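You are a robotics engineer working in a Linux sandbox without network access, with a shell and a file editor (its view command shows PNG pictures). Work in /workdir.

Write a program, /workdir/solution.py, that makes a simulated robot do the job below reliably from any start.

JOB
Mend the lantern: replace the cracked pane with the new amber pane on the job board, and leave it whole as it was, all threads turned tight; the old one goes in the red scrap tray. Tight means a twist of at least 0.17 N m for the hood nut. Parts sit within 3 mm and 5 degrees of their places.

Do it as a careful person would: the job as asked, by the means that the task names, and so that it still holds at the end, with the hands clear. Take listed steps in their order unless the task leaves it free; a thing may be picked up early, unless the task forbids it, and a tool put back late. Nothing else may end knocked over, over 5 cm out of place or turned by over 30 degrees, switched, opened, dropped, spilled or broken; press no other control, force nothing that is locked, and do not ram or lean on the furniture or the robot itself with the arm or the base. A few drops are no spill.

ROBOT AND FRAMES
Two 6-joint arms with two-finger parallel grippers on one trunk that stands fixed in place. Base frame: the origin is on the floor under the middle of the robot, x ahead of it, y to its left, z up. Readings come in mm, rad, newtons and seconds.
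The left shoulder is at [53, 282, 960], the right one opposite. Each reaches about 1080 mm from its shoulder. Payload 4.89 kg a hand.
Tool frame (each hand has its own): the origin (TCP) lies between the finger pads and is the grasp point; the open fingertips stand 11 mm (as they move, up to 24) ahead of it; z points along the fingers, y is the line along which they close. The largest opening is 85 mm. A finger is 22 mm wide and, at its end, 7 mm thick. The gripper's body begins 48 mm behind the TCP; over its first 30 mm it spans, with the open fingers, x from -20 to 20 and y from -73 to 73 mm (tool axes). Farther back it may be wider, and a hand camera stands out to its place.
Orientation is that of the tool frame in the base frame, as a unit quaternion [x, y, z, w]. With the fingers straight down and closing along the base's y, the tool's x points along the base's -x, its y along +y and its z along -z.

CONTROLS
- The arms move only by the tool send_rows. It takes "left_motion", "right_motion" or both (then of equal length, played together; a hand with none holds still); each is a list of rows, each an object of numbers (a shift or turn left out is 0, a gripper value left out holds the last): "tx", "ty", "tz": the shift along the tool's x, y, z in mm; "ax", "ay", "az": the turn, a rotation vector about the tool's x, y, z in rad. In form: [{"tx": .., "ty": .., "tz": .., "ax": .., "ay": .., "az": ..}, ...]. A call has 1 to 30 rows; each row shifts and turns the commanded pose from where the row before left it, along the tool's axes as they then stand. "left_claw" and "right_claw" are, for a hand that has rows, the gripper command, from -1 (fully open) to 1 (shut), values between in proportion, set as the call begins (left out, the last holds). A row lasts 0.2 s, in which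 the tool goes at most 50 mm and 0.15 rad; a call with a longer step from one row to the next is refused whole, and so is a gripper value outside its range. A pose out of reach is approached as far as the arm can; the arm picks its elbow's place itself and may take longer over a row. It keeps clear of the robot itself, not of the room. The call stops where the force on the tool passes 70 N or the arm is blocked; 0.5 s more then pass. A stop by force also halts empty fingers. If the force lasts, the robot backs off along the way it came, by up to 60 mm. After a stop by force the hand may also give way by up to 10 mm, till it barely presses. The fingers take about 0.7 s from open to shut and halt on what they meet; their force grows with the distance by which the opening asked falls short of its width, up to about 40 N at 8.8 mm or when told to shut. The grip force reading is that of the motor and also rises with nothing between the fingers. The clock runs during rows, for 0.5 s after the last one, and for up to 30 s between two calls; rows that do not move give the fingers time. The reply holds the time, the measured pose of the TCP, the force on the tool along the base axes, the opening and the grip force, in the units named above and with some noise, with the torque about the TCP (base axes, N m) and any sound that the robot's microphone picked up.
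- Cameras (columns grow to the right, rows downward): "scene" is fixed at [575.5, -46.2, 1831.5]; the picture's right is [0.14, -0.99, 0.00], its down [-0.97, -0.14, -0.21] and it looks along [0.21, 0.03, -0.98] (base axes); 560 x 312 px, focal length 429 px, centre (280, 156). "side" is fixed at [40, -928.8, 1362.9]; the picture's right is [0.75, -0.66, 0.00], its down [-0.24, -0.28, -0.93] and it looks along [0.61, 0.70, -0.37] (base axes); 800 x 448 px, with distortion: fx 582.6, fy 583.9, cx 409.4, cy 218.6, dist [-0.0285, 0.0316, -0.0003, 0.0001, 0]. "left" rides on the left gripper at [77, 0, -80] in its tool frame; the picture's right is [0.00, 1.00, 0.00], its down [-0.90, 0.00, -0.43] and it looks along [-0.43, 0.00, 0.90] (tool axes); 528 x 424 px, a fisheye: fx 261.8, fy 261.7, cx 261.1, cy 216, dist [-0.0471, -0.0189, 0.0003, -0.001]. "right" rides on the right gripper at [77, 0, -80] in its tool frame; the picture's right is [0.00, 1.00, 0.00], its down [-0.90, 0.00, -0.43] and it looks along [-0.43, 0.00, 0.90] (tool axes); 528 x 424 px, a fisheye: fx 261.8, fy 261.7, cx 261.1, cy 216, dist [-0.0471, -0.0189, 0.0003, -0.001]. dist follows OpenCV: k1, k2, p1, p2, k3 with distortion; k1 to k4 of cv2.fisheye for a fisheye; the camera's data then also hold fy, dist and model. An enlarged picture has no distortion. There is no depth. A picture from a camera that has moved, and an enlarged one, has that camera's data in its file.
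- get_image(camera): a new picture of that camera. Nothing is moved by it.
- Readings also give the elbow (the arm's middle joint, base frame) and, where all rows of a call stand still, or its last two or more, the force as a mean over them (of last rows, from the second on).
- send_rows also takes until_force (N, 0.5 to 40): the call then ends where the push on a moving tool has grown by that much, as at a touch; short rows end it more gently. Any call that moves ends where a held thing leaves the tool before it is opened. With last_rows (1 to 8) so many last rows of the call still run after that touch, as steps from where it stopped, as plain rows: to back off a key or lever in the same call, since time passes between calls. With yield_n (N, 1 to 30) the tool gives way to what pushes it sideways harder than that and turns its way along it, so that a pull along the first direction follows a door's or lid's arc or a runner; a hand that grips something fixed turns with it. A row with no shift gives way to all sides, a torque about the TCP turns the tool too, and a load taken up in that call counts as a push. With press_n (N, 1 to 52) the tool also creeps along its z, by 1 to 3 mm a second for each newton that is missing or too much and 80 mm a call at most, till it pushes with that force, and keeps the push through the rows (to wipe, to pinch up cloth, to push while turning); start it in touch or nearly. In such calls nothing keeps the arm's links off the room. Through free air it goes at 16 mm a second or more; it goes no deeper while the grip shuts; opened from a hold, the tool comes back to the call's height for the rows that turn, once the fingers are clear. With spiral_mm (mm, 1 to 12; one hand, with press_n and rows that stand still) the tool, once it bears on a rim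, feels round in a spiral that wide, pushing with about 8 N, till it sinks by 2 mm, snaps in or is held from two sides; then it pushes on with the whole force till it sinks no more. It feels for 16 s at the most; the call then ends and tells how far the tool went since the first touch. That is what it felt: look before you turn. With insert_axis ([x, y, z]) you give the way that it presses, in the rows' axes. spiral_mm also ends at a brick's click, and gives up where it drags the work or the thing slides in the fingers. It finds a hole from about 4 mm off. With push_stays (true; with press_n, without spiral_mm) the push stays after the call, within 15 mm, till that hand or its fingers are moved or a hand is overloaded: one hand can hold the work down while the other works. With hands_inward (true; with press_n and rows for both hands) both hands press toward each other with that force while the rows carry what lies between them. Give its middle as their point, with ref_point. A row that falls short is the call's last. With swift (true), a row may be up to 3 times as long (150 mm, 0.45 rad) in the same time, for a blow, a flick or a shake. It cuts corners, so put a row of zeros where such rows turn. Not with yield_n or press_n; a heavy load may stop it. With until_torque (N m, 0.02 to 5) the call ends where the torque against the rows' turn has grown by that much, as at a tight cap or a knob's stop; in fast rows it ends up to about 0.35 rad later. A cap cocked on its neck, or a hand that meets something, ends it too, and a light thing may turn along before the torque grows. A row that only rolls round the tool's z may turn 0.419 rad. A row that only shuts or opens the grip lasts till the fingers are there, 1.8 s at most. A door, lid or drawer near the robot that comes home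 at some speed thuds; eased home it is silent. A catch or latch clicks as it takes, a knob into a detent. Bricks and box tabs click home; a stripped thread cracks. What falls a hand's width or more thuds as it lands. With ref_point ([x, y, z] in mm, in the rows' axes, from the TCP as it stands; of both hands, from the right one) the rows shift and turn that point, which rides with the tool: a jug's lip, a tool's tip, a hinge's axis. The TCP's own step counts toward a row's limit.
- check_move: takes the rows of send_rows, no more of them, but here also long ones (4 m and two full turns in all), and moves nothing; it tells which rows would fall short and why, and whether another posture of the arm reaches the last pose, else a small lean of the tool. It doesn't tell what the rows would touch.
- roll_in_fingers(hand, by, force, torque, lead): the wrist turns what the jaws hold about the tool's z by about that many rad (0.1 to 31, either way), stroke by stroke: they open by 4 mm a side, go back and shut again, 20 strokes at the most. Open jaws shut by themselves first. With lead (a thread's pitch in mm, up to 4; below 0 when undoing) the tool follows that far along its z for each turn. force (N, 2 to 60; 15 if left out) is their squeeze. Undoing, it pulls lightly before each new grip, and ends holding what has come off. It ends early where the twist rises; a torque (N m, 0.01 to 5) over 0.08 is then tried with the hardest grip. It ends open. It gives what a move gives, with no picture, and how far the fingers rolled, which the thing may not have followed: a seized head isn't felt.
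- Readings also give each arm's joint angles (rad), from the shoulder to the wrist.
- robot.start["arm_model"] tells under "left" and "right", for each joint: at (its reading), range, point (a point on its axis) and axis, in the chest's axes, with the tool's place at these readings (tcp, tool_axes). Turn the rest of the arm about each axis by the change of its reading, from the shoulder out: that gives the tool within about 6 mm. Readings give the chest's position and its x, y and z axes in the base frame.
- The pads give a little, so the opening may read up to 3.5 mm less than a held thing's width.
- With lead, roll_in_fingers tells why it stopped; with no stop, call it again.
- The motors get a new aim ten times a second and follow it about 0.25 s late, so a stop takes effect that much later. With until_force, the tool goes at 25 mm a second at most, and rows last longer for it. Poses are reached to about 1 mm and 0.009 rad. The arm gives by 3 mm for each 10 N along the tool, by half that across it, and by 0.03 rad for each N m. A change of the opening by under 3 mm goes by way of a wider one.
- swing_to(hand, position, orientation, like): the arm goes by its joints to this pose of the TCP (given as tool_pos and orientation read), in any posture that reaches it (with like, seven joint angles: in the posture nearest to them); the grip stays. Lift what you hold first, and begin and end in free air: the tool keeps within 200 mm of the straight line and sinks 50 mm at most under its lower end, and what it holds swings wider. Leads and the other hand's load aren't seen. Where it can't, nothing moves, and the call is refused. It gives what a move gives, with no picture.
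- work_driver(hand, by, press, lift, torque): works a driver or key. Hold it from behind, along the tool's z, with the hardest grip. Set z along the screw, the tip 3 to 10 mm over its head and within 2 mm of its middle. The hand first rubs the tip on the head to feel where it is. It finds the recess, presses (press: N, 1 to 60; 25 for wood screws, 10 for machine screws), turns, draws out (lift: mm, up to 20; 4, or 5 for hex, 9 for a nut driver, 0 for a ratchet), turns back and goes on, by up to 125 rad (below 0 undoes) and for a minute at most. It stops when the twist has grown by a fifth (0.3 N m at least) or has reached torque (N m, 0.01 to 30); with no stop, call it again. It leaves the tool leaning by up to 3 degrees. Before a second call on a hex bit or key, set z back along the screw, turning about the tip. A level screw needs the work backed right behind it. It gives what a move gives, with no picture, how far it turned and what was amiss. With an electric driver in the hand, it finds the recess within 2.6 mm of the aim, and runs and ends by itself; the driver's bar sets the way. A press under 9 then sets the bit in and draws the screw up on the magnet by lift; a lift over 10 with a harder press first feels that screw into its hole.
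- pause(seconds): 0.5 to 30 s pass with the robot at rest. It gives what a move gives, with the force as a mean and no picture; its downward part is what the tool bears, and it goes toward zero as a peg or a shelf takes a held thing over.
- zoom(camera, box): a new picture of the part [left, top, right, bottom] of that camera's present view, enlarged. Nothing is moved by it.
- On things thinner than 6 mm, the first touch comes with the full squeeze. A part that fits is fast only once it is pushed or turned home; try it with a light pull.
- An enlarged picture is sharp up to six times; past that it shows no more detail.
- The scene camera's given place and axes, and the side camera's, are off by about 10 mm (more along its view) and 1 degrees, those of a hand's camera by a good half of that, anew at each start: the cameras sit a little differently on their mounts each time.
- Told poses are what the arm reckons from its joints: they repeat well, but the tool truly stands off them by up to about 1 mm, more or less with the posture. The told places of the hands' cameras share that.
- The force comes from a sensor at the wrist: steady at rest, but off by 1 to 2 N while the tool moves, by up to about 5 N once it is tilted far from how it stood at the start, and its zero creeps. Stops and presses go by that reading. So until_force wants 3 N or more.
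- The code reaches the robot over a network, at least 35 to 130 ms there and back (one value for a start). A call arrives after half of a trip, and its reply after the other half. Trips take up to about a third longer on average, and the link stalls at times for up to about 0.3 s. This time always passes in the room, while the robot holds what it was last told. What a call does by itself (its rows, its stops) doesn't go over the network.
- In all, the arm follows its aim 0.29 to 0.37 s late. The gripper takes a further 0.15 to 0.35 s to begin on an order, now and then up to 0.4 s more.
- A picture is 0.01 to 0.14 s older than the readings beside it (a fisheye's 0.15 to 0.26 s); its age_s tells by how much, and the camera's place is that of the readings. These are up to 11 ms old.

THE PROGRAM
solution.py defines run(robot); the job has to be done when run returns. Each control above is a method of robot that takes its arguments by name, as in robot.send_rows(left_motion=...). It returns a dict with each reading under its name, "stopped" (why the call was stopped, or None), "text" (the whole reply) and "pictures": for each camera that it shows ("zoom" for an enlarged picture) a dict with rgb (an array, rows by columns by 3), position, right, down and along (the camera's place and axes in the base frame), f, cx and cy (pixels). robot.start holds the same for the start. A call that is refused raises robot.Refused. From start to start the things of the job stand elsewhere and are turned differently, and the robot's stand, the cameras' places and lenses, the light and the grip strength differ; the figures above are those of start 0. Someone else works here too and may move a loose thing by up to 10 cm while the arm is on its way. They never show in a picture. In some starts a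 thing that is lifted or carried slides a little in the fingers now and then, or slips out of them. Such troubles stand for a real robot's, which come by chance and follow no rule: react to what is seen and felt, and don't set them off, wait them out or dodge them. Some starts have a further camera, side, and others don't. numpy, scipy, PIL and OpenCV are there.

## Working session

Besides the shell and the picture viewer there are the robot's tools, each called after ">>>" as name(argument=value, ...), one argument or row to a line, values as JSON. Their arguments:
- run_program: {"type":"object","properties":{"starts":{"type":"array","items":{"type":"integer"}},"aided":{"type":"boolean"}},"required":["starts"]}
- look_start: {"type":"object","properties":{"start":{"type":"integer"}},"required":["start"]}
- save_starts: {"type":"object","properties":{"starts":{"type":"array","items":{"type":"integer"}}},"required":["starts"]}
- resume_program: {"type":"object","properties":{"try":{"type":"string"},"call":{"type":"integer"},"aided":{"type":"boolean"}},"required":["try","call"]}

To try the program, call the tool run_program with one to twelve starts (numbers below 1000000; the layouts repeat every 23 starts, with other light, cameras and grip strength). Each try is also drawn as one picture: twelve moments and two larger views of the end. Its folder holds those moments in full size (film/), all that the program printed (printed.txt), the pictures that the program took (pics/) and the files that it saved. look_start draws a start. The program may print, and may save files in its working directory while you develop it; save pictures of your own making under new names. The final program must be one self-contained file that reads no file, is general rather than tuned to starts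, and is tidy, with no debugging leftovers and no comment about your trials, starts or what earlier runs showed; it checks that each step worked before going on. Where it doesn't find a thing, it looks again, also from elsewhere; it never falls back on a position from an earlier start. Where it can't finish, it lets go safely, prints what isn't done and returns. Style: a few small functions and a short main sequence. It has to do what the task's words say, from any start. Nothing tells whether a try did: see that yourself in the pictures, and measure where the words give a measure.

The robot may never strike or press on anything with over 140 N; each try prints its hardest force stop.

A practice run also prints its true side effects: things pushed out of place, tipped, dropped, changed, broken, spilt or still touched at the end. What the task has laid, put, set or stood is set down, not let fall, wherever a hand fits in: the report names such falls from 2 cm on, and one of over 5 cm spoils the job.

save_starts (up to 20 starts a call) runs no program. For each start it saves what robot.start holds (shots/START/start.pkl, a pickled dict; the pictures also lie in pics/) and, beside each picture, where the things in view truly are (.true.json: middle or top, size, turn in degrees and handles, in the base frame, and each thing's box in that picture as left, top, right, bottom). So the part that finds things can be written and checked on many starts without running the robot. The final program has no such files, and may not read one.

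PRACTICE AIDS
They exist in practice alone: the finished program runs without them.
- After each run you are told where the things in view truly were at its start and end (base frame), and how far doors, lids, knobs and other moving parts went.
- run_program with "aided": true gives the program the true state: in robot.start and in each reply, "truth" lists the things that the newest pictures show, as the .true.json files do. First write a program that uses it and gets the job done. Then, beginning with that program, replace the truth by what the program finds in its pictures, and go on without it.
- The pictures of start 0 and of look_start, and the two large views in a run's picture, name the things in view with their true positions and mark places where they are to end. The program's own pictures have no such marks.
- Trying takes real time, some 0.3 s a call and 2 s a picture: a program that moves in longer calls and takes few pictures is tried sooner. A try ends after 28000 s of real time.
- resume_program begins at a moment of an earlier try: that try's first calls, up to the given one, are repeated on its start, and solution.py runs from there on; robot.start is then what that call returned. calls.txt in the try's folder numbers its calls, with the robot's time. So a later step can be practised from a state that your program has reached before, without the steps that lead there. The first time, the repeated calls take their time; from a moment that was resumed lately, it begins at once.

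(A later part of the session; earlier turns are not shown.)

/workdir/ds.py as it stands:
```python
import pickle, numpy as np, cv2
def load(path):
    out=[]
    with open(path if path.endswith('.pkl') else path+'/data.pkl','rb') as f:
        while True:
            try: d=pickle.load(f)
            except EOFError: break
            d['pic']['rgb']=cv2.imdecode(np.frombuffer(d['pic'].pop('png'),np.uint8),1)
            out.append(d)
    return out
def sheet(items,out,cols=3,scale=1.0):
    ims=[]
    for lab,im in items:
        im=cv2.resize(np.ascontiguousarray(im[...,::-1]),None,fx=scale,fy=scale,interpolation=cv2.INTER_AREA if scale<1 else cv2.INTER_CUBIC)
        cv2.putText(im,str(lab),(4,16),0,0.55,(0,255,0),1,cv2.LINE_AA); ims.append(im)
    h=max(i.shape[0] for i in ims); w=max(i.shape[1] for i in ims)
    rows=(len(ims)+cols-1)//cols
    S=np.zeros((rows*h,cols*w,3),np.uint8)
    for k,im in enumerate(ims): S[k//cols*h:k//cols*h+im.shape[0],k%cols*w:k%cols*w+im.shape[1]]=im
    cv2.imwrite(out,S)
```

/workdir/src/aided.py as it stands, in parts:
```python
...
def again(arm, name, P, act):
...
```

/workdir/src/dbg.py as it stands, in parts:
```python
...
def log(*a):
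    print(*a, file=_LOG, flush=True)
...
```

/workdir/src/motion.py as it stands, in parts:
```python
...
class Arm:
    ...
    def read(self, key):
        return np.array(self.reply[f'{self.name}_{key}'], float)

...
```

View /workdir/v/a.png

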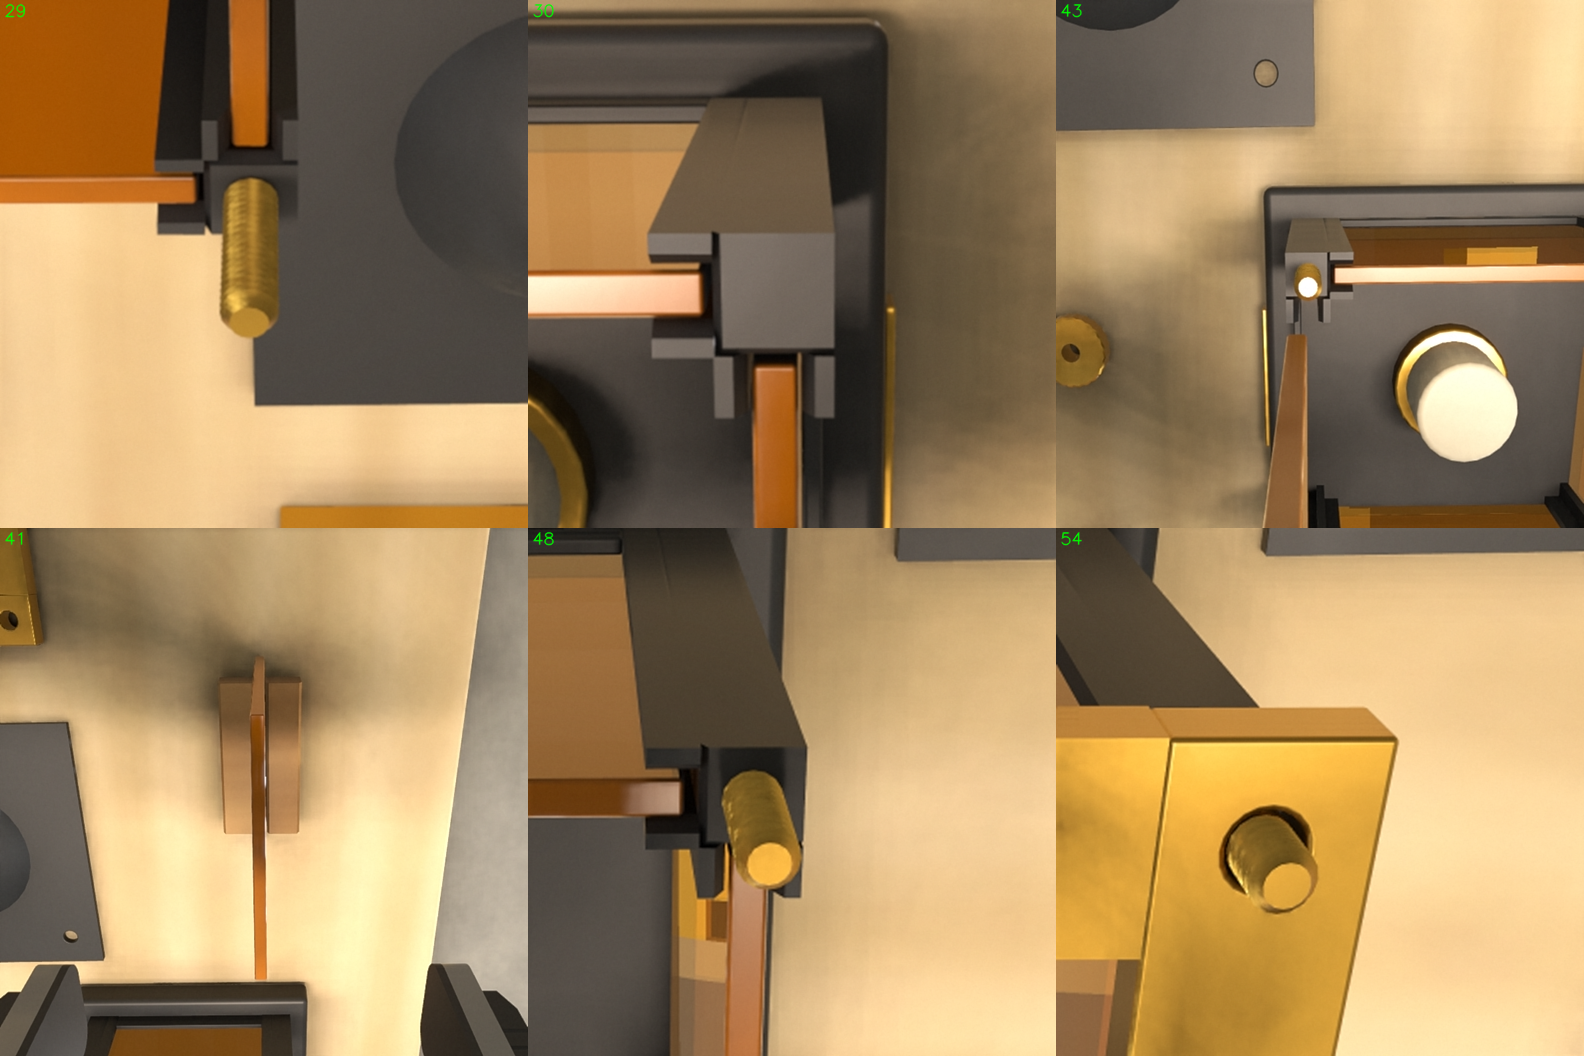

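```bash
cd /workdir && mkdir -p old && cp src/*.py old/ && cat > src/a_geom.py <<'EOF'
"""Mends the lantern: takes it apart, swaps the cracked pane for the new one and screws it together again.

Poses are 4 x 4 matrices in mm. Things are found by fitting their edges to the pictures of the hand cameras.
"""
from collections import namedtuple
from dataclasses import dataclass

import cv2
import numpy as np
from scipy.optimize import least_squares
from scipy.spatial.transform import Rotation

DEG = np.pi / 180
GRIP_AHEAD = 18.0


class Trouble(Exception):
    """A step did not work."""


# ---------------------------------------------------------------- poses

def pose(xyz=(0, 0, 0), turn=(0, 0, 0)):
    T = np.eye(4)
    T[:3, :3], T[:3, 3] = Rotation.from_rotvec(turn).as_matrix(), xyz
    return T


def spin(angle):
    return pose(turn=(0, 0, angle))


def pitch(angle):
    return pose(turn=(0, angle, 0))


def spins(n):
    return [spin(2 * np.pi * k / n) for k in range(n)]


def lifted(T, height):
    return pose((0, 0, height)) @ T


def inv(T):
    return np.linalg.inv(T)


def apply(T, points):
    return np.asarray(points, float) @ T[:3, :3].T + T[:3, 3]


def rotvec(T):
    return Rotation.from_matrix(T[:3, :3]).as_rotvec()


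def yaw_of(T):
    return np.arctan2(-T[0, 1], T[1, 1])


def distance(A, B, axes=3):
    return np.linalg.norm((A - B)[:axes, 3])


def hand_pose(point, yaw, lean=0.0):
    """Tool pose with the fingers' ends at a point, leaning about the line along which they close."""
    return pose(point, (0, 0, yaw)) @ pitch(np.pi - lean) @ pose((0, 0, -GRIP_AHEAD))


def line(start, end, step):
    shift, turn = (end - start)[:3, 3], rotvec(inv(start) @ end)
    n = int(max(np.linalg.norm(shift) / step, np.linalg.norm(turn) / 0.14)) + 1
    return [pose(shift * k / n) @ start @ pose(turn=turn * k / n) for k in range(1, n + 1)]


def arc(start, centre, angle, rise=0.0, step=0.28):
    """Poses that turn about the upright axis through a point."""
    n = int(abs(angle) / step) + 1
    return [pose(centre + (0, 0, rise * k / n), (0, 0, angle * k / n)) @ pose(-centre) @ start for k in range(1, n + 1)]


EOF
cat > src/b_shapes.py <<'EOF'
# ---------------------------------------------------------------- shapes

class Shape:
    """Edges (rows of point and direction) and convex solids (rows of planes) of a rigid thing."""

    def __init__(self, edges=(), solids=()):
        self.edges, self.solids = np.reshape(edges, (-1, 2, 3)), list(solids)
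        self.points = self.edges[:, 0]

    def __add__(self, other):
        return Shape(np.concatenate([self.edges, other.edges]), self.solids + other.solids)

    def at(self, T):
        edges = self.edges @ T[:3, :3].T + [T[:3, 3], (0, 0, 0)]
        return Shape(edges, [planes @ inv(T) for planes in self.solids])

    def contains(self, points):
        return any((points @ planes[:, :3].T + planes[:, 3]).max(1).min() < 0 for planes in self.solids)

    def hides(self, eye, points):
        """Which points lie behind a solid, seen from the eye."""
        hidden = np.zeros(len(points), bool)
        for planes in self.solids:
            depth, slope = points @ planes[:, :3].T + planes[:, 3] + 0.15, (eye - points) @ planes[:, :3].T
            cut = -depth / np.where(slope == 0, 1e-9, slope)
            hidden |= np.where(slope < 0, cut, 0).max(1, initial=0) < np.where(slope < 0, 1, cut).min(1, initial=1)
        return hidden


def segment(a, b, step=4.0):
    span = np.subtract(b, a)
    n = max(2, int(np.linalg.norm(span) / step))
    return Shape([(a + span * (k + 0.5) / n, span / np.linalg.norm(span)) for k in range(n)])


def outline(dx, dy, z):
    corners = [(dx / 2, dy / 2, z), (-dx / 2, dy / 2, z), (-dx / 2, -dy / 2, z), (dx / 2, -dy / 2, z)]
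    return sum((segment(corners[k - 1], corners[k]) for k in range(4)), Shape())


def circle(r, z, n=24):
    return Shape([(apply(T, (r, 0, z)), T[:3, 1]) for T in spins(n)])


def block(dx, dy, low, high):
    return Shape(solids=[np.array([(1, 0, 0, -dx / 2), (-1, 0, 0, -dx / 2), (0, 1, 0, -dy / 2), (0, -1, 0, -dy / 2),
                                   (0, 0, -1, low), (0, 0, 1, -high)], float)])


def box(dx, dy, low, high):
    uprights = (segment((x, y, low), (x, y, high)) for x in (-dx / 2, dx / 2) for y in (-dy / 2, dy / 2))
    return sum(uprights, block(dx, dy, low, high) + outline(dx, dy, low) + outline(dx, dy, high))


def cylinder(r, low, high, n=24):
    planes = [(*T[:3, 0], -r) for T in spins(n)] + [(0, 0, -1, low), (0, 0, 1, -high)]
    return circle(r, low, n) + circle(r, high, n) + Shape(solids=[np.array(planes)])


def copies(shape, poses):
    return sum((shape.at(T) for T in poses), Shape())


def stud(eye):
    """A stud's tip and flanks as seen from an eye; the origin is where its nut sits."""
    flanks = copies(segment((0, 3, -13), (0, 3, 3.5), 0.7), spins(2)).at(spin(np.arctan2(eye[1], eye[0])))
    return circle(1.8, 5) + circle(3, 3.8) + flanks


def gripper(opening):
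    finger = box(24, 13, -25, 24).at(pose((0, opening / 2 + 5.5, 0))) + box(42, 40, -50, -14).at(pose((0, opening / 2 + 20, 0)))
    return copies(finger, spins(2)) + box(44, 150, -80, -48)


WRIST = box(96, 96, -260, -80) + box(64, 60, -115, -60).at(pose((74, 0, 0)))
STUDS = [pose((-50, 50, 146)), pose((50, -50, 146))]
SLOTS = [T @ pose((-50, 0, 16)) for T in spins(4)]
HOLES = [lifted(T, -146) for T in STUDS]
NUT = cylinder(12.2, 4, 14) + cylinder(7, 0, 4, 16) + circle(3.3, 14, 16) + circle(3.3, 0, 16)
HOOD = box(132, 132, 0, 4) + block(44, 44, 4, 20) + cylinder(12, 38, 52) + copies(circle(4, 4, 16), HOLES)
KEEPER = (copies(block(20, 120, 0, 10).at(pose((50, 0, 0))), spins(4))
          + copies(outline(120, 120, 0) + outline(80, 80, 0) + copies(circle(3.8, 0, 16), HOLES), [pose(), pose((0, 0, 10))]))
PANE = box(4, 88, 0, 115)
TRAY = outline(150, 170, 30) + outline(142, 162, 30) + block(150, 170, 0, 4)
POST = box(10, 15, 16, 132).at(pose((50, 47.5, 0))) + box(15, 10, 16, 132).at(pose((47.5, 50, 0)))
FRAME = box(130, 130, 0, 16) + copies(POST, spins(4)) + copies(circle(1.8, 5, 12), STUDS)
CLOSED = HOOD.at(pose((0, 0, 142))) + copies(NUT, STUDS)


EOF
cat > src/c_vision.py <<'EOF'
# ---------------------------------------------------------------- pictures and fitting

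Match = namedtuple('Match', 'points pixels normals weights score')


def project(lens, camera, points):
    """Pixels as complex numbers: column + row * 1j."""
    p = apply(inv(camera), points)
    ray = (p[..., 0] + 1j * p[..., 1]) / np.maximum(p[..., 2], 1)
    if lens.get('model') == 'fisheye':
        angle = np.minimum(np.arctan(abs(ray)), 1.3)
        ray *= angle * np.polyval([*lens['dist'][::-1], 1], angle ** 2) / (abs(ray) + 1e-12)
    return ray * lens['f'] + lens['cx'] + 1j * lens['cy']


def sample(image, at):
    return cv2.remap(image, at.real.astype(np.float32), at.imag.astype(np.float32), cv2.INTER_LINEAR)


def across(field, at, normal):
    """Strength of the edges that run square to a normal."""
    e, twice = sample(field, at), normal * normal
    return e[..., 0] * twice.real + e[..., 1] * twice.imag


class Picture:
    """A picture, the pose of its camera, and the shapes that stand in its view."""

    def __init__(self, lens, camera, cover):
        self.lens, self.camera, self.eye, self.cover = lens, camera, camera[:3, 3], cover
        self.colours = np.log(cv2.GaussianBlur(lens['rgb'].astype(np.float32), (0, 0), 0.8) + 15)
        dy, dx = np.gradient(self.colours, axis=(0, 1))
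        self.edges = np.dstack([(dx * dx - dy * dy).sum(2), (2 * dx * dy).sum(2)])

    def project(self, points):
        return project(self.lens, self.camera, points)

    def scale(self, points):
        return self.lens['f'] / np.linalg.norm(points - self.eye, axis=-1)

    def shows(self, points):
        rows, columns = self.edges.shape[:2]
        off = self.project(points) - (columns + 1j * rows) / 2
        sideways = abs(off) if self.lens.get('model') == 'fisheye' else abs(off.real)
        return (sideways < columns / 2 - 5) & (abs(off.imag) < rows / 2 - 5) & ~self.cover.hides(self.eye, points)

    def lines(self, edges, shift=0):
        """Pixels of edge points, and the edges' normals in the picture."""
        at = self.project(edges[:, 0] + shift)
        along = self.project(edges[:, 0] + edges[:, 1] + shift) - at
        return at, 1j * along / (abs(along) + 1e-9)

    def match(self, shape, reach):
        """For the visible edge points: the nearest clear edge in the picture and how well it agrees (0 to 1)."""
        own = shape.edges[~shape.hides(self.eye, shape.points)]
        edges = own[self.shows(own[:, 0])]
        if len(edges) < 8:
            return None
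        at, normal = self.lines(edges)
        scale = self.scale(edges[:, 0])
        width = np.maximum(reach * scale, 0.8)[:, None]
        offsets = np.arange(-np.ceil(2.5 * width.max()) - 1, np.ceil(2.5 * width.max()) + 1.1, 0.5)
        strength = np.sqrt(np.maximum(across(self.edges, at[:, None] + normal[:, None] * offsets, normal[:, None]), 0))
        before, here, after = strength[:, :-4], strength[:, 2:-2], strength[:, 4:]
        peak = offsets[2:-2] + 0.5 * (after - before) / np.maximum(2 * here - before - after, 1e-6)
        is_peak = (here >= strength[:, 1:-3]) & (here >= strength[:, 3:-1]) & (here > np.maximum(before, after))
        agree = is_peak * here ** 2 / (here ** 2 + 0.04 ** 2) * np.exp(-0.5 * (peak / width) ** 2)
        best = np.arange(len(at)), agree.argmax(1)
        return Match(edges[:, 0], at + normal * peak[best], normal / scale, agree[best],
                     agree[best].sum() / max(len(edges), 0.6 * len(own)))

    def fit(self, shape, guess, doubt, axes=None, reaches=(3, 2, 1.4, 1, 0.7, 0.5, 0.35, 0.35)):
        """The pose near a guess that lays a shape's edges on the picture's, and its score.

        The doubt in the guess is three shifts and three turns, along and about the given axes or its own.
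        """
        axes = guess if axes is None else axes

        def moved(x):
            return axes @ pose(*(x * doubt).reshape(2, 3)) @ inv(axes) @ guess

        def errors(x):
            return ((self.project(apply(moved(x), points)) - found.pixels) * found.normals.conj()).real * weights

        x = np.zeros(6)
        for reach in reaches:
            found = self.match(shape.at(moved(x)), reach)
            if found is None:
                return guess, 0.0
            points, weights = apply(inv(moved(x)), found.points), np.sqrt(found.weights) / (2 * reach)
            error = errors(x)
            slopes = np.array([errors(x + step) - error for step in 0.01 * np.eye(6)]) / 0.01
            x -= np.linalg.solve(slopes @ slopes.T + np.eye(6), slopes @ error + x)
        return moved(x), found.score

    def search(self, shape, guess, extent, turns, step):
        """The poses, shifted and turned on the level from a guess, whose edges agree best with the picture."""
        xs, ys = (np.arange(-(e // step), e // step + 1) * step for e in extent)
        shifts = np.stack(np.meshgrid(xs, ys, 0, indexing='ij'), -1).reshape(-1, 1, 3)
        field = self.edges / (np.linalg.norm(self.edges, axis=2, keepdims=True) + 0.05 ** 2)
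        field = cv2.GaussianBlur(field, (0, 0), 0.35 * step * self.scale(guess[:3, 3]))
        poses = [pose(guess[:3, 3], (0, 0, a)) @ pose(-guess[:3, 3]) @ guess for a in turns]
        scores = []
        for T in poses:
            placed = shape.at(T)
            edges = placed.edges[~placed.hides(self.eye, placed.points)]
            edges = edges[::len(edges) // 80 + 1]
            scores.append(np.concatenate([across(field, *self.lines(edges, some)).mean(1)
                                          for some in np.array_split(shifts, len(shifts) // 2000 + 1)]))
        turn, best = np.argmax(scores, 0), np.max(scores, 0).reshape(len(xs), len(ys))
        peaks = np.flatnonzero(best == cv2.dilate(best, np.ones((5, 5))))
        return [pose(shifts[k, 0]) @ poses[turn[k]] for k in peaks[np.argsort(-best.flat[peaks])[:4]]]


EOF
cat > vt.py <<'EOF'
import sys, time, glob, pickle, os
for _f in ('a_geom','b_shapes','c_vision'): exec(open(f'/workdir/src/{_f}.py').read())
from ds import *
np.set_printoptions(suppress=True, precision=2, linewidth=200)
SEAT=np.eye(4); SEAT[:3]=np.column_stack([(0,1,0),(-0.9026,0,-0.4305),(-0.4305,0,0.9026),(77,0,-80)])
def pic(d, cam, cover=None):
    return Picture(d['pic'], d['tool']@cam, gripper(d['opening']).at(d['tool'])+(cover or Shape()))
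def draw(p, shape, T, scale=1, reach=0.35):
    im=cv2.resize(p.lens['rgb'],None,fx=scale,fy=scale,interpolation=cv2.INTER_CUBIC)
    m=p.match(shape.at(T),reach)
    if m:
        for a,w in zip(p.project(m.points),m.weights):
            c=(0,255,0) if w>0.4 else (0,120,255)
            cv2.circle(im,(int(((a.real+0.5)*scale-0.5)*16),int(((a.imag+0.5)*scale-0.5)*16)),14,c,-1,cv2.LINE_AA,4)
    return im
def truths(d,name):
    return [t for t in d['truth'] or [] if t['name']==name]
def tpose(t):
    c=t.get('centre',t.get('top')); z=t['foot_top_z'][0] if 'centre' in t else c[2]-4
    return pose((c[0],c[1],z),(0,0,(t['yaw']+90)*DEG))
def show(T): return np.r_[T[:3,3],rotvec(T)/DEG]
RUNS=sorted(glob.glob('/workdir/runs/01[567]_*'))
def best(c): return max(c,key=lambda r:r[1])
def calib(D,arm,n=3):
    V=[d for d in D if d['tag']=='overview' and d['arm']==arm]+[d for d in D if d['tag']=='calib' and d['arm']==arm][:n]
    F0=lifted(tpose(truths(V[1],'lantern hood')[0]),-142)
    cam=SEAT; pts=np.array([(x,y,146.) for x in(-60,60) for y in (-60,60)])
    G=[F0]
    for d in V:
        p=pic(d,cam); G.append(best(p.fit(CLOSED,c,(10,10,20,.01,.01,.1),reaches=(4,4,3,3,2,2,1.4,1,.7,.5,.35)) for c in p.search(CLOSED,G[-1],(30,30),np.arange(-1,2)*3*DEG,3)[:2])[0])
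    G=G[1:]
    for it in range(2):
        C=[apply(inv(d['tool']@cam)@g,pts) for d,g in zip(V,G)]
        def res(x):
            M=pose(x[:3],x[3:6]/100); T=pose((x[6],x[7],755),(0,0,x[8]/100))
            return np.r_[np.concatenate([(apply(d['tool']@SEAT@M,c)-apply(T,pts)).ravel() for d,c in zip(V,C)]),x[:3]/50,x[3:6]/5]
        r=least_squares(res,[0,0,0,0,0,0,*F0[:2,3],0]); x=r.x
        cam=SEAT@pose(x[:3],x[3:6]/100); F=pose((x[6],x[7],755),(0,0,x[8]/100))
        G=[pic(d,cam).fit(CLOSED,F,(3,3,5,.01,.01,.03),pose(apply(F,(0,0,146))),reaches=(1.4,1,.7,.5,.35,.35))[0] for d in V]
    return cam,F
def cams(run,D):
    f=run+'/cams.pkl'
    if not os.path.exists(f): pickle.dump({a:calib(D,a) for a in('left','right')},open(f,'wb'))
    return pickle.load(open(f,'rb'))
EOF
cat > t5.py <<'EOF'
from vt import *
FLAT=np.array((5,5,.3,.002,.002,.05)); I=[]
TURNS=np.arange(-3,4)*4*DEG
def sight(p,shape,g,doubt=FLAT,play=12):
    return best(p.fit(shape,c,doubt) for c in p.search(shape,g,(play,play),TURNS,3))
def frame_truth(d,near):
    P=[t for t in d['truth'] if t['name']=='amber pane' and abs(t['centre'][2]-828)<2]; out=[]
    for t in P:
        yaw=((t['yaw']+45)%90-45)*DEG; c=np.array(t['centre'])[:2]
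        cands=[c-apply(spin(yaw),o)[:2] for o in ([(0,50,0),(0,-50,0)] if abs(t['yaw'])<45 else [(50,0,0),(-50,0,0)])]
        out.append([*min(cands,key=lambda q:np.linalg.norm(q-near[:2,3])),yaw])
    x,y,yaw=np.mean(out,0); return pose((x,y,755),(0,0,yaw))
for run in RUNS:
    D=load(run); C=cams(run,D); F0=C['left'][1]; L=run[-8:]
    def get(tag):
        i=[k for k,d in enumerate(D) if d['tag']==tag]
        return i[0] if i else None
    panes=copies(PANE,SLOTS); K=KEEPER.at(pose((0,0,132)))
    for tag,sh in (('calib',FRAME+panes+K+CLOSED),('keeper_on',FRAME+panes+K),('cracked_on',FRAME+panes),('frame_bare',FRAME+panes),('frame_keeper',FRAME+panes+K)):
        i=get(tag)
        if i is None: continue
        d=D[i]; p=pic(d,C[d['arm']][0]); Ft=frame_truth(d,F0)
        F,s=sight(p,sh,F0); L+=f' | {tag[:8]} {(show(F)-show(Ft))[[0,1,5]].round(1)} {s:.2f}'
        if run.endswith('start4'): I.append((tag,draw(p,sh,F,2)[100:700,200:850]))
        if tag.startswith('frame'):
            for k in (0,1):
                z=D[i+1+k]; q=pic(z,C[d['arm']][0],K.at(F) if 'keeper' in tag else None); g=F@STUDS[k]; S=stud(apply(inv(g),q.eye))
                T,s=q.fit(S,g,(2,2,.1,1e-3,1e-3,1e-3)); L+=f' {(T-g)[:2,3].round(1)} {s:.2f}'
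                if run.endswith('start4'): I.append((tag,draw(q,S,T)))
    print(L)
sheet(I,'v/a.png',3,0.8)
EOF
time python3 t5.py
```

```text
5_start2 | calib [ 1.2 -2.  -0.8] 0.60 | keeper_o [-0.1 -0.3 -0.9] 0.68 | cracked_ [-0.3  0.2  0.3] 0.64 | frame_ba [ 0.5 -0.3 -0.7] 0.61 [0.5 0.6] 0.86 [0. 0.] 0.00 | frame_ke [ 0.8 -0.1 -0.8] 0.61 [-0.4  1.2] 0.82 [0.6 0.6] 0.82
_start17 | calib [1.5 1.5 0.8] 0.60 | keeper_o [1.1 0.4 0.9] 0.69 | cracked_ [-0.1 -0.3  0. ] 0.60 | frame_ba [1.3 0.1 0.8] 0.62 [0.5 0.7] 0.86 [0. 0.] 0.00 | frame_ke [ 0.3 -0.1  0.5] 0.62 [1.  0.2] 0.82 [ 1.8 -0. ] 0.88
6_start3 | calib [0.9 0.4 0.6] 0.62 | keeper_o [ 0.2 -1.   0.7] 0.70 | cracked_ [0.9 0.5 0.2] 0.66 | frame_ba [ 0.3 -0.5  0.7] 0.61 [0.4 0.6] 0.86 [0. 0.] 0.00 | frame_ke [-1.  -0.8  0.5] 0.62 [ 0.1 -0.1] 0.80 [ 1.3 -0.2] 0.86
6_start4 | calib [ 0.7 -1.3 -0.7] 0.57 | keeper_o [-0.6 -0.3 -0.8] 0.69 | cracked_ [-0.2  0.8  0.2] 0.61 | frame_ba [-0.3 -0.1 -0.7] 0.60 [0.6 0.6] 0.84 [0. 0.] 0.00 | frame_ke [-0.4  1.1 -0.9] 0.64 [0.1 0.3] 0.78 [1.4 0.1] 0.83
6_start7 | calib [ 1.3 -0.6  0. ] 0.60 | keeper_o [ 0.2 -0.8  0.3] 0.70 | cracked_ [-0.2  1.1  0.6] 0.62 | frame_ba [ 0.2 -0.4  0.5] 0.62 [0.5 0.7] 0.86 [1.3 0.1] 0.68 | frame_ke [-0.2 -0.8  0.1] 0.63 [ 0.5 -0. ] 0.80 [ 1.8 -0.1] 0.84
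_start10 | calib [ 0.1 -1.5 -0.7] 0.58 | keeper_o [-1.1 -0.8 -0.9] 0.67 | cracked_ [-0.   0.4  0.3] 0.67 | frame_ba [-0.7 -0.8 -0.6] 0.59 [0.7 0.7] 0.83 [0. 0.] 0.00 | frame_ke [-0.9 -0.5 -0.7] 0.60 [0.1 1. ] 0.78 [1.2 0.5] 0.79
_start11 | calib [1.1 0.3 0.1] 0.61 | keeper_o [-0.1  0.5 -0.6] 0.66 | cracked_ [ 0.4 -0.9 -0.7] 0.69 | frame_ba [ 0.3 -0.1 -0.3] 0.57 [0.4 0.7] 0.83 [0. 0.] 0.00 | frame_ke [-0.4  0.  -0. ] 0.59 [0.2 1.5] 0.77 [0.5 0.5] 0.81
_start12 | calib [ 1.6 -0.  -0.3] 0.59 | keeper_o [ 1.1  0.2 -0.1] 0.69 | cracked_ [ 0.1 -0.7  0.2] 0.66 | frame_ba [ 0.9 -0.3  0. ] 0.61 [0.5 0.6] 0.86 [ 1.6 -0.1] 0.74 | frame_ke [ 0.8  0.3 -0.3] 0.62 [-0.3  0.5] 0.79 [1.5 0.6] 0.85
_start13 | calib [ 0.4 -0.9 -0.3] 0.61 | keeper_o [-0.7 -0.7 -0.1] 0.80 | cracked_ [0.6 0.4 0.5] 0.67 | frame_ba [-0.6 -0.  -0.1] 0.62 [0.6 0.7] 0.86 [0. 0.] 0.00 | frame_ke [-0.9 -0.  -0.3] 0.63 [-0.3  0.2] 0.81 [0.4 0.1] 0.85
_start14 | calib [ 0.2 -1.7 -0.8] 0.59 | keeper_o [-0.4 -0.8 -1.1] 0.66 | cracked_ [0.4 0.5 0.1] 0.63 | frame_ba [ 0.1 -1.  -0.8] 0.61 [0.7 0.8] 0.84 [0. 0.] 0.00 | frame_ke [ 0.   0.  -0.9] 0.60 [ 0.  -0.1] 0.80 [ 0.8 -0.5] 0.83
_start15 | calib [ 1.5 -0.3 -0.3] 0.56 | keeper_o [ 0.5  0.3 -0.2] 0.63 | cracked_ [0.2 0.2 0.4] 0.65 | frame_ba [ 0.1  0.  -0. ] 0.59 [0.7 0.7] 0.84 [-1.3  1.2] 0.73 | frame_ke [-0.3  0.3 -0.4] 0.59 [ 0.4 -0. ] 0.79 [ 1.5 -0.3] 0.84
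_start16 | calib [1.4 1.3 0.9] 0.60 | keeper_o [ 1.3 -0.3  1. ] 0.66
_start20 | calib [2.4 1.3 0.8] 0.60 | keeper_o [1.1 1.  0.4] 0.70 | cracked_ [ 0.1  0.1 -0.1] 0.65
7_start5 | calib [0.8 0.  0.4] 0.64
7_start6 | calib [ 1.1 -0.1  0. ] 0.59 | keeper_o [ 0.1  0.  -0.1] 0.66 | cracked_ [ 0.2  0.  -0. ] 0.62 | frame_ba [ 0.1 -0.   0.1] 0.58 [0.7 0.8] 0.81 [0. 0.] 0.00 | frame_ke [-0.3  0.4  0. ] 0.57 [0.2 0.3] 0.75 [ 1.2 -0.4] 0.82
7_start8 | calib [ 0.  -1.1 -0.3] 0.57 | keeper_o [-1.  -0.3 -0.3] 0.68 | cracked_ [0.9 0.3 0.4] 0.67 | frame_ba [-0.8 -0.1 -0.1] 0.56 [0.5 0.7] 0.84 [0. 0.] 0.00 | frame_ke [-1.4 -0.4  0.2] 0.55 [-0.3  1.8] 0.76 [0.4 0.8] 0.79
7_start9 | calib [ 1.2 -0.  -0.3] 0.57 | keeper_o [-0.2  0.4 -0.3] 0.65 | cracked_ [-0.4 -0.  -0. ] 0.70 | frame_ba [-0.4  0.5 -0.1] 0.58 [0.7 1. ] 0.82 [0. 0.] 0.00 | frame_ke [-0.3  0.9 -0.3] 0.58 [-0.2  0.8] 0.78 [1.3 0.3] 0.82
real	0m32.672s
user	0m32.273s
sys	0m0.428s
```

View /workdir/v/a.png

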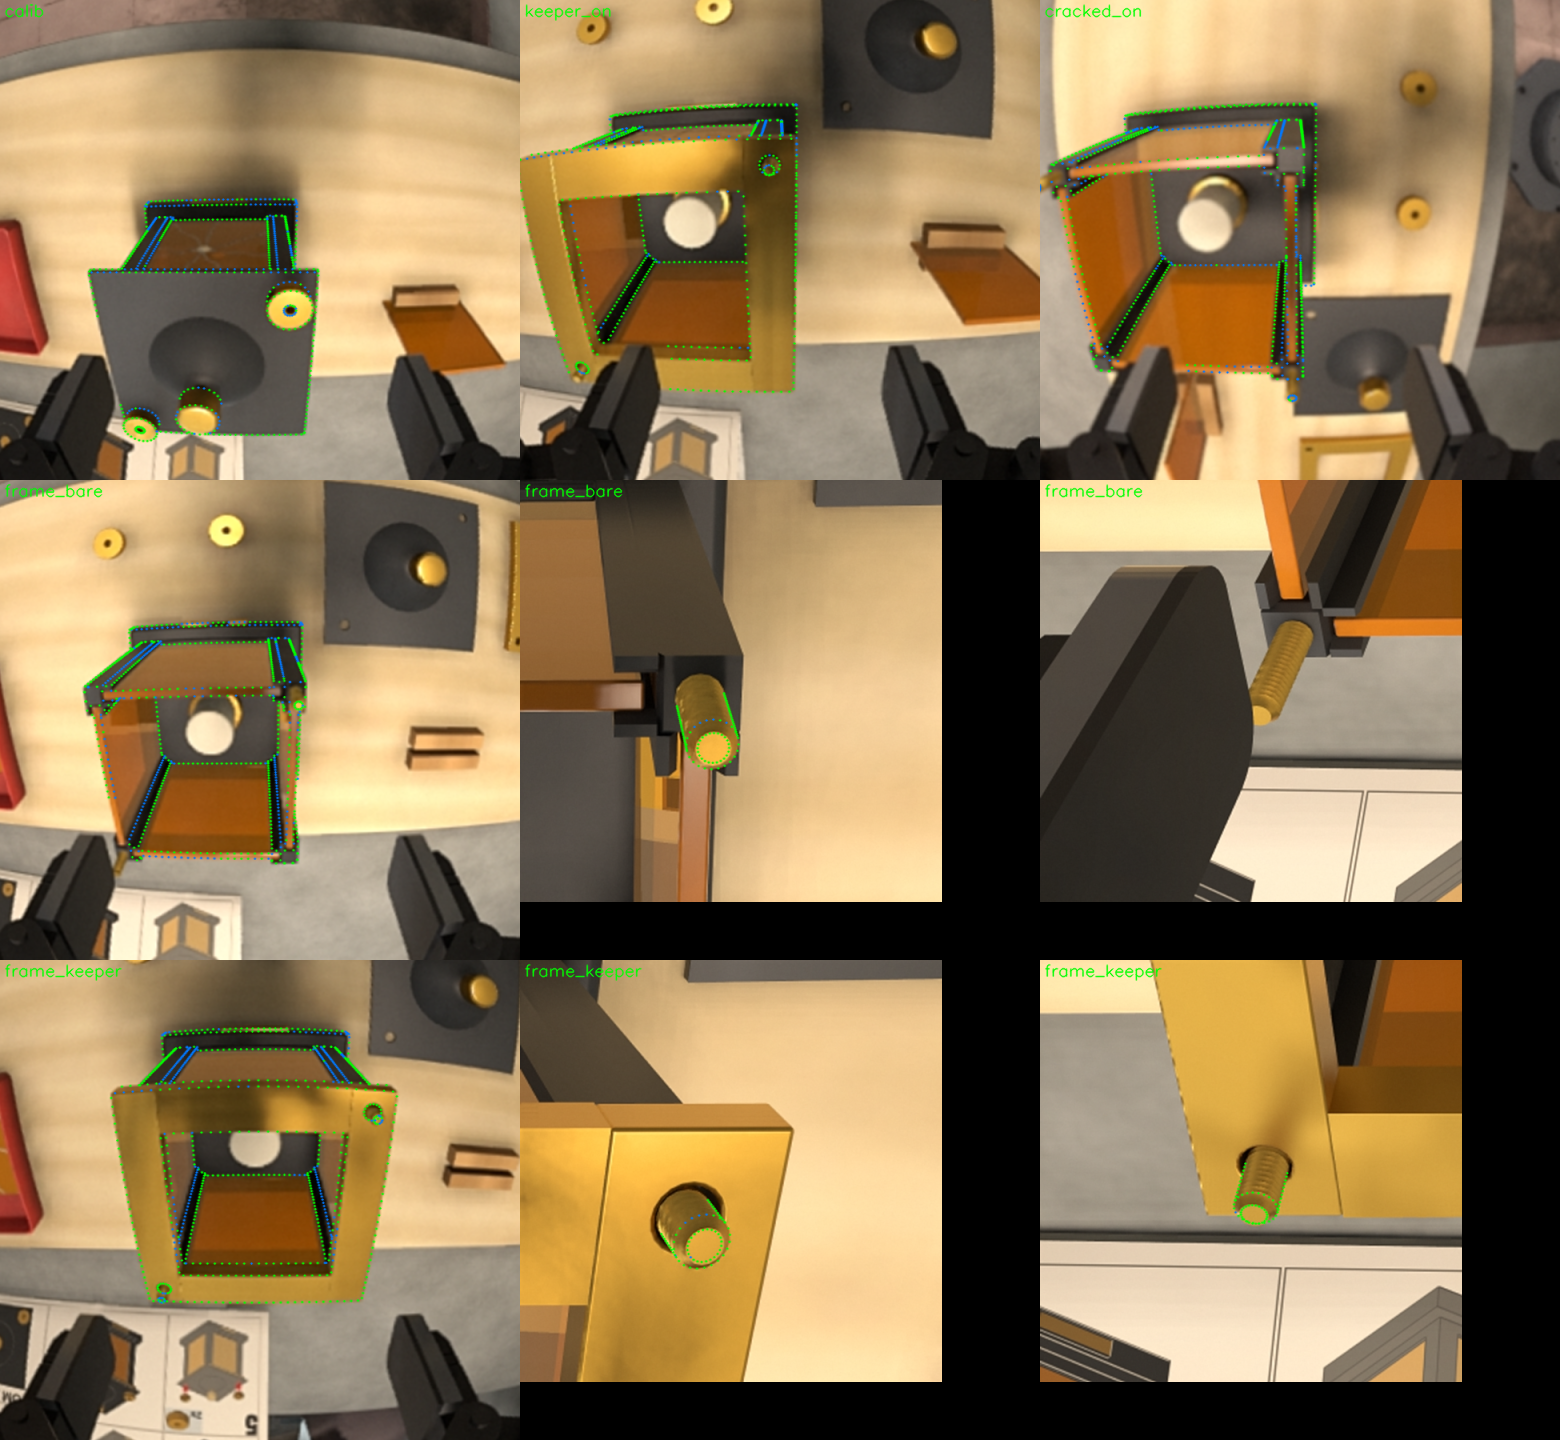

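```bash
cd /workdir && python3 - <<'EOF'
import re
s=open('src/b_shapes.py').read()
s=s.replace("""POST = box(10, 15, 16, 132).at(pose((50, 47.5, 0))) + box(15, 10, 16, 132).at(pose((47.5, 50, 0)))
FRAME = box(130, 130, 0, 16) + copies(POST, spins(4)) + copies(circle(1.8, 5, 12), STUDS)""",
"""POST = sum((segment((x, y, 16), (x, y, 132)) for x, y in ((5, 5), (5, -10), (-5, -10), (-10, -5), (-10, 5))),
           block(15, 15, 16, 132).at(pose((-2.5, -2.5, 0))))
FRAME = block(130, 130, 0, 16) + outline(130, 130, 8) + copies(POST.at(pose((50, 50, 0))), spins(4)) + copies(circle(1.8, 5, 12), STUDS)""")
open('src/b_shapes.py','w').write(s)
EOF
cat > t6.py <<'EOF'
from vt import *
LOOSE=(10,10,10,.02,.02,.1); R=(4,4,3,3,2,2,1.4,1,.7,.5)
I=[]
def crack(p,T):
    y,z=np.meshgrid(np.arange(-34,34,0.5),np.arange(12,100,0.5))
    face=sample(p.colours,p.project(apply(T,np.dstack([0*y,y,z]))))[...,2]
    ridges=cv2.morphologyEx(face,cv2.MORPH_TOPHAT,np.ones((9,9)))
    return face,ridges
for run in RUNS:
    D=load(run); C=cams(run,D); F=C['left'][1]; L=run[-8:]
    cover=(FRAME+copies(PANE,SLOTS)+CLOSED).at(F)
    for arm,name,shape,tn in (('left','pane',PANE,'amber pane'),('right','tray',TRAY,'red scrap tray'),('left','tray',TRAY,'red scrap tray')):
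        d=[d for d in D if d['tag']=='overview' and d['arm']==arm][0]; p=pic(d,C[arm][0],cover); t=time.time()
        c=sorted((p.fit(shape,g,LOOSE,reaches=R) for g in p.search(shape,pose((800,0,755)),(200,400),np.arange(-90,90,6)*DEG,5)),key=lambda r:-r[1])
        L+=f" | {name} {(show(c[0][0])-show(F))[[0,1,2,5]].round(0)} "+' '.join(f'{s:.2f}' for _,s in c)
    for arm in ('left','right'):
        V=[d for d in D if d['tag']=='calib' and d['arm']==arm]
        for d,slot in ((V[3],0),(V[4],3 if arm=='left' else 1)):
            face,r=crack(pic(d,C[arm][0]),F@SLOTS[slot]); L+=f' {np.percentile(r,97):.2f}'
            if arm=='left' and len(I)<24: I.append((slot,np.dstack([np.clip(r*600,0,255).astype(np.uint8)]*3)))
    print(L)
print([ (t['centre'],t['yaw'],t.get('tilt')) for t in truths(D[0],'amber pane')])
sheet(I,'v/a.png',12,0.9)
EOF
time python3 t6.py
```

```text
5_start2 | pane [ 50. 203.   1.   1.] 0.77 0.71 0.70 0.69 | tray [  18. -286.    2.    1.] 0.55 0.37 0.36 0.32 | tray [  13. -288.    2.   -0.] 0.64 0.45 0.16 0.00 0.58 0.07 0.67 0.03
_start17 | pane [-193. -251.   19.    0.] 0.74 0.73 0.73 0.72 | tray [  12. -291.    7.   -1.] 0.56 0.38 0.35 0.00 | tray [  16. -284.    9.    1.] 0.63 0.49 0.23 0.06 0.70 0.03 0.52 0.03
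6_start3 | pane [ 48. 210.  -9.   2.] 0.77 0.68 0.65 0.65 | tray [  24. -292.   -6.   -0.] 0.61 0.40 0.40 0.00 | tray [  20. -287.    3.   -1.] 0.59 0.40 0.34 0.00 0.59 0.08 0.66 0.05
6_start4 | pane [ 52. 205.  -2.   0.] 0.76 0.69 0.57 0.43 | tray [  18. -287.    2.    0.] 0.50 0.36 0.30 0.00 | tray [  13. -286.    3.   -1.] 0.62 0.31 0.17 0.07 0.61 0.03 0.51 0.04
6_start7 | pane [-197. -165.   11.    0.] 0.77 0.76 0.75 0.72 | tray [  16. -284.    5.   -1.] 0.53 0.38 0.34 0.00 | tray [  17. -286.    3.   -1.] 0.65 0.44 0.39 0.04 0.62 0.05 0.52 0.06
_start10 | pane [ 48. 203.   2.   1.] 0.76 0.71 0.70 0.68 | tray [  20. -286.    1.    1.] 0.54 0.38 0.33 0.32 | tray [  14. -287.    3.   -1.] 0.61 0.42 0.14 0.00 0.54 0.03 0.62 0.05
_start11 | pane [ 47. 205.   0.   1.] 0.75 0.50 0.14 0.00 | tray [  18. -289.    2.   -1.] 0.54 0.37 0.36 0.06 | tray [  17. -285.    3.   -1.] 0.60 0.25 0.11 0.00 0.55 0.10 0.56 0.06
_start12 | pane [-196.  250.   21.   -0.] 0.80 0.79 0.79 0.30 | tray [  18. -288.    2.    0.] 0.57 0.42 0.37 0.31 | tray [  10. -279.   11.    0.] 0.62 0.40 0.29 0.26 0.62 0.06 0.61 0.07
_start13 | pane [-197. -215.   17.    0.] 0.78 0.75 0.26 0.00 | tray [  19. -287.    2.   -0.] 0.50 0.38 0.37 0.00 | tray [  16. -287.    2.   -0.] 0.65 0.46 0.22 0.16 0.70 0.06 0.67 0.09
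_start14 | pane [-194.  235.   11.   -0.] 0.79 0.77 0.70 0.35 | tray [  19. -286.    2.    1.] 0.51 0.38 0.37 0.00 | tray [  12. -286.    4.   -1.] 0.60 0.46 0.17 0.00 0.59 0.03 0.57 0.09
_start15 | pane [-197.  267.   11.   -0.] 0.80 0.75 0.61 0.60 | tray [  16. -284.    7.   -0.] 0.55 0.38 0.37 0.34 | tray [  11. -278.   10.    0.] 0.66 0.64 0.41 0.00 0.56 0.09 0.52 0.03
_start16 | pane [-194. -204.   11.    0.] 0.82 0.80 0.73 0.70 | tray [  19. -292.   -1.   -0.] 0.48 0.43 0.35 0.00 | tray [  23. -288.    1.   -0.] 0.60 0.46 0.21 0.00 0.63 0.05 0.69 0.04
_start20 | pane [-200.  165.   12.   -0.] 0.76 0.76 0.76 0.76 | tray [ 31. 271.  10.   1.] 0.50 0.50 0.33 0.00 | tray [  21. -288.    2.   -0.] 0.59 0.31 0.20 0.06 0.64 0.06 0.62 0.04
7_start5 | pane [-198.  248.   10.   -0.] 0.81 0.71 0.70 0.28 | tray [  18. -288.    2.   -1.] 0.51 0.39 0.35 0.30 | tray [  20. -288.    1.   -0.] 0.64 0.49 0.12 0.12 0.69 0.08 0.59 0.05
7_start6 | pane [ 51. 207.  -7.   1.] 0.76 0.65 0.08 0.00 | tray [  18. -288.    3.   -0.] 0.49 0.36 0.29 0.00 | tray [  11. -280.    9.    0.] 0.64 0.08 0.00 0.00 0.56 0.04 0.53 0.08
7_start8 | pane [ 52. 206.  -5.   1.] 0.78 0.76 0.76 0.74 | tray [  20. -287.    1.    0.] 0.55 0.40 0.39 0.00 | tray [  15. -287.    1.   -1.] 0.61 0.44 0.18 0.00 0.61 0.04 0.58 0.10
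7_start9 | pane [ 50. 204.  -4.  -0.] 0.76 0.75 0.72 0.69 | tray [  15. -286.    5.   -1.] 0.59 0.40 0.38 0.38 | tray [   8. -278.   12.    0.] 0.67 0.45 0.22 0.00 0.53 0.03 0.62 0.06
[([865.0, 150.0, 812.0], -90.0, 0), ([825.0, -100.0, 828.0], 0.0, 0)]
real	1m58.654s
user	2m0.830s
sys	0m3.264s
```

View /workdir/v/a.png

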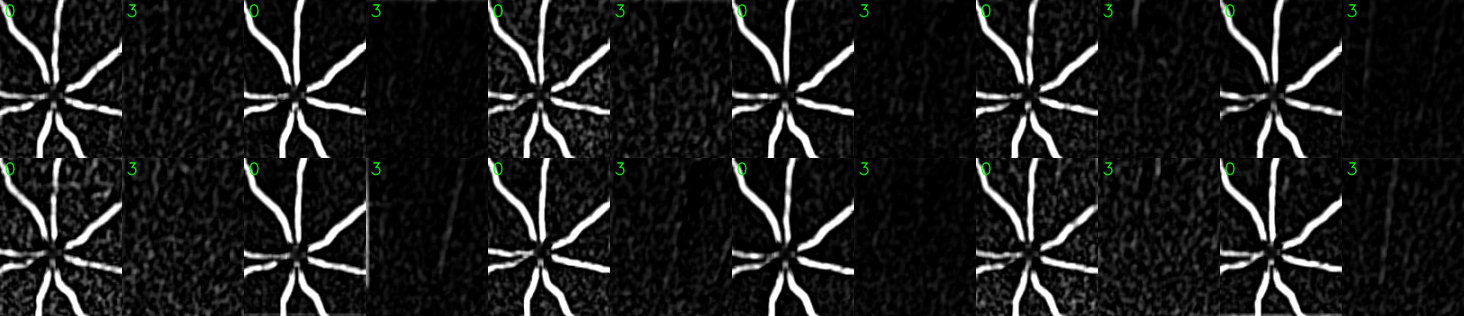

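```bash
cd /workdir && cat > t7.py <<'EOF'
from vt import *
I=[]
def tint(p,pts):
    c=sample(p.colours,p.project(np.atleast_2d(pts))[None])[0]; return -np.diff(c)
for run in RUNS:
    D=load(run); C=cams(run,D); F=C['left'][1]; L=run[-8:]
    g=np.array([(0,y,z) for y in(-30,0,30) for z in (40,70,100)])
    for d in [D[0],D[1],D[6]]:
        p=pic(d,C[d['arm']][0])
        L+=f" | {np.median(tint(p,apply(F,g+(40,200,0))),0)} {np.median(tint(p,apply(F,g[:,[1,2,0]]+(20,-360,4))),0)} {np.median(tint(p,apply(F,circle(110,0).points)),0)}"
    print(L)
    d=D[1]; cover=(FRAME+copies(PANE,SLOTS)+CLOSED).at(F); p=pic(d,C['left'][0],cover)
    xs,ys=np.meshgrid(np.arange(-260,200,4),np.arange(-500,500,4),indexing='ij'); pts=apply(F,np.dstack([xs,ys,0*xs])).reshape(-1,3)
    t=tint(p,pts); ref=np.median(tint(p,apply(F,circle(110,0).points)),0)
    e=np.linalg.norm(t-ref,axis=1).reshape(xs.shape); v=p.shows(pts).reshape(xs.shape)
    im=np.dstack([(e<0.1)*255,(e<0.15)*255,v*120]).astype(np.uint8)
    I.append((run[-7:],im[::-1,::-1]))
sheet(I,'v/a.png',5,1.2)
EOF
python3 t7.py
```

```text
5_start2 | [0.58 1.01] [0.94 0.16] [0.19 0.3 ] | [0.59 1.19] [0.94 0.17] [0.19 0.31] | [0.45 0.82] [0.8  0.13] [0.09 0.25]
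_start17 | [0.59 1.12] [0.91 0.13] [0.19 0.29] | [0.6  1.25] [0.94 0.14] [0.18 0.28] | [0.45 0.63] [0.73 0.12] [0.09 0.25]
6_start3 | [0.53 1.34] [0.84 0.12] [0.11 0.27] | [0.53 1.23] [0.86 0.13] [0.11 0.26] | [0.47 0.72] [0.75 0.1 ] [0.06 0.24]
6_start4 | [0.59 1.58] [0.92 0.14] [0.16 0.28] | [0.58 1.27] [0.93 0.14] [0.15 0.28] | [0.56 0.88] [0.86 0.14] [0.06 0.27]
6_start7 | [0.53 1.05] [0.89 0.12] [0.13 0.26] | [0.54 1.24] [0.89 0.13] [0.13 0.26] | [0.59 0.92] [0.88 0.14] [0.04 0.24]
_start10 | [0.5  0.97] [0.87 0.11] [0.13 0.26] | [0.5  0.92] [0.88 0.11] [0.13 0.25] | [0.51 0.84] [0.83 0.12] [0.14 0.27]
_start11 | [0.5  0.85] [0.89 0.12] [0.14 0.25] | [0.52 0.88] [0.91 0.11] [0.15 0.25] | [0.54 0.8 ] [0.87 0.13] [0.18 0.27]
_start12 | [0.51 0.98] [0.89 0.13] [0.13 0.27] | [0.54 1.03] [0.9  0.13] [0.13 0.27] | [0.48 0.81] [0.82 0.12] [0.08 0.23]
_start13 | [0.57 1.57] [0.9  0.13] [0.13 0.27] | [0.55 1.21] [0.9  0.14] [0.11 0.27] | [0.55 0.94] [0.84 0.15] [0.08 0.26]
_start14 | [0.56 1.49] [0.89 0.11] [0.14 0.26] | [0.55 1.24] [0.89 0.12] [0.14 0.25] | [0.51 0.88] [0.8  0.11] [0.11 0.25]
_start15 | [0.54 1.37] [0.88 0.11] [0.14 0.26] | [0.54 1.23] [0.9  0.12] [0.14 0.26] | [0.53 0.9 ] [0.85 0.14] [0.15 0.26]
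_start16 | [0.51 0.9 ] [0.87 0.12] [0.14 0.27] | [0.53 0.99] [0.89 0.12] [0.14 0.27] | [0.47 0.73] [0.78 0.13] [0.12 0.27]
_start20 | [0.56 1.05] [0.88 0.12] [0.16 0.27] | [0.58 1.21] [0.92 0.13] [0.15 0.26] | [0.49 0.71] [0.76 0.12] [0.12 0.26]
7_start5 | [0.53 1.37] [0.85 0.12] [0.12 0.25] | [0.52 1.18] [0.88 0.11] [0.11 0.25] | [0.53 0.84] [0.85 0.13] [0.13 0.26]
7_start6 | [0.51 1.47] [0.84 0.08] [0.09 0.22] | [0.48 1.03] [0.85 0.08] [0.09 0.22] | [0.51 0.91] [0.79 0.11] [0.11 0.25]
7_start8 | [0.52 1.49] [0.86 0.11] [0.11 0.27] | [0.51 1.24] [0.86 0.11] [0.11 0.26] | [0.45 0.88] [0.77 0.06] [0.07 0.22]
7_start9 | [0.59 1.6 ] [0.93 0.18] [0.17 0.31] | [0.58 1.29] [0.94 0.17] [0.16 0.31] | [0.57 1.  ] [0.89 0.16] [0.13 0.28]
```

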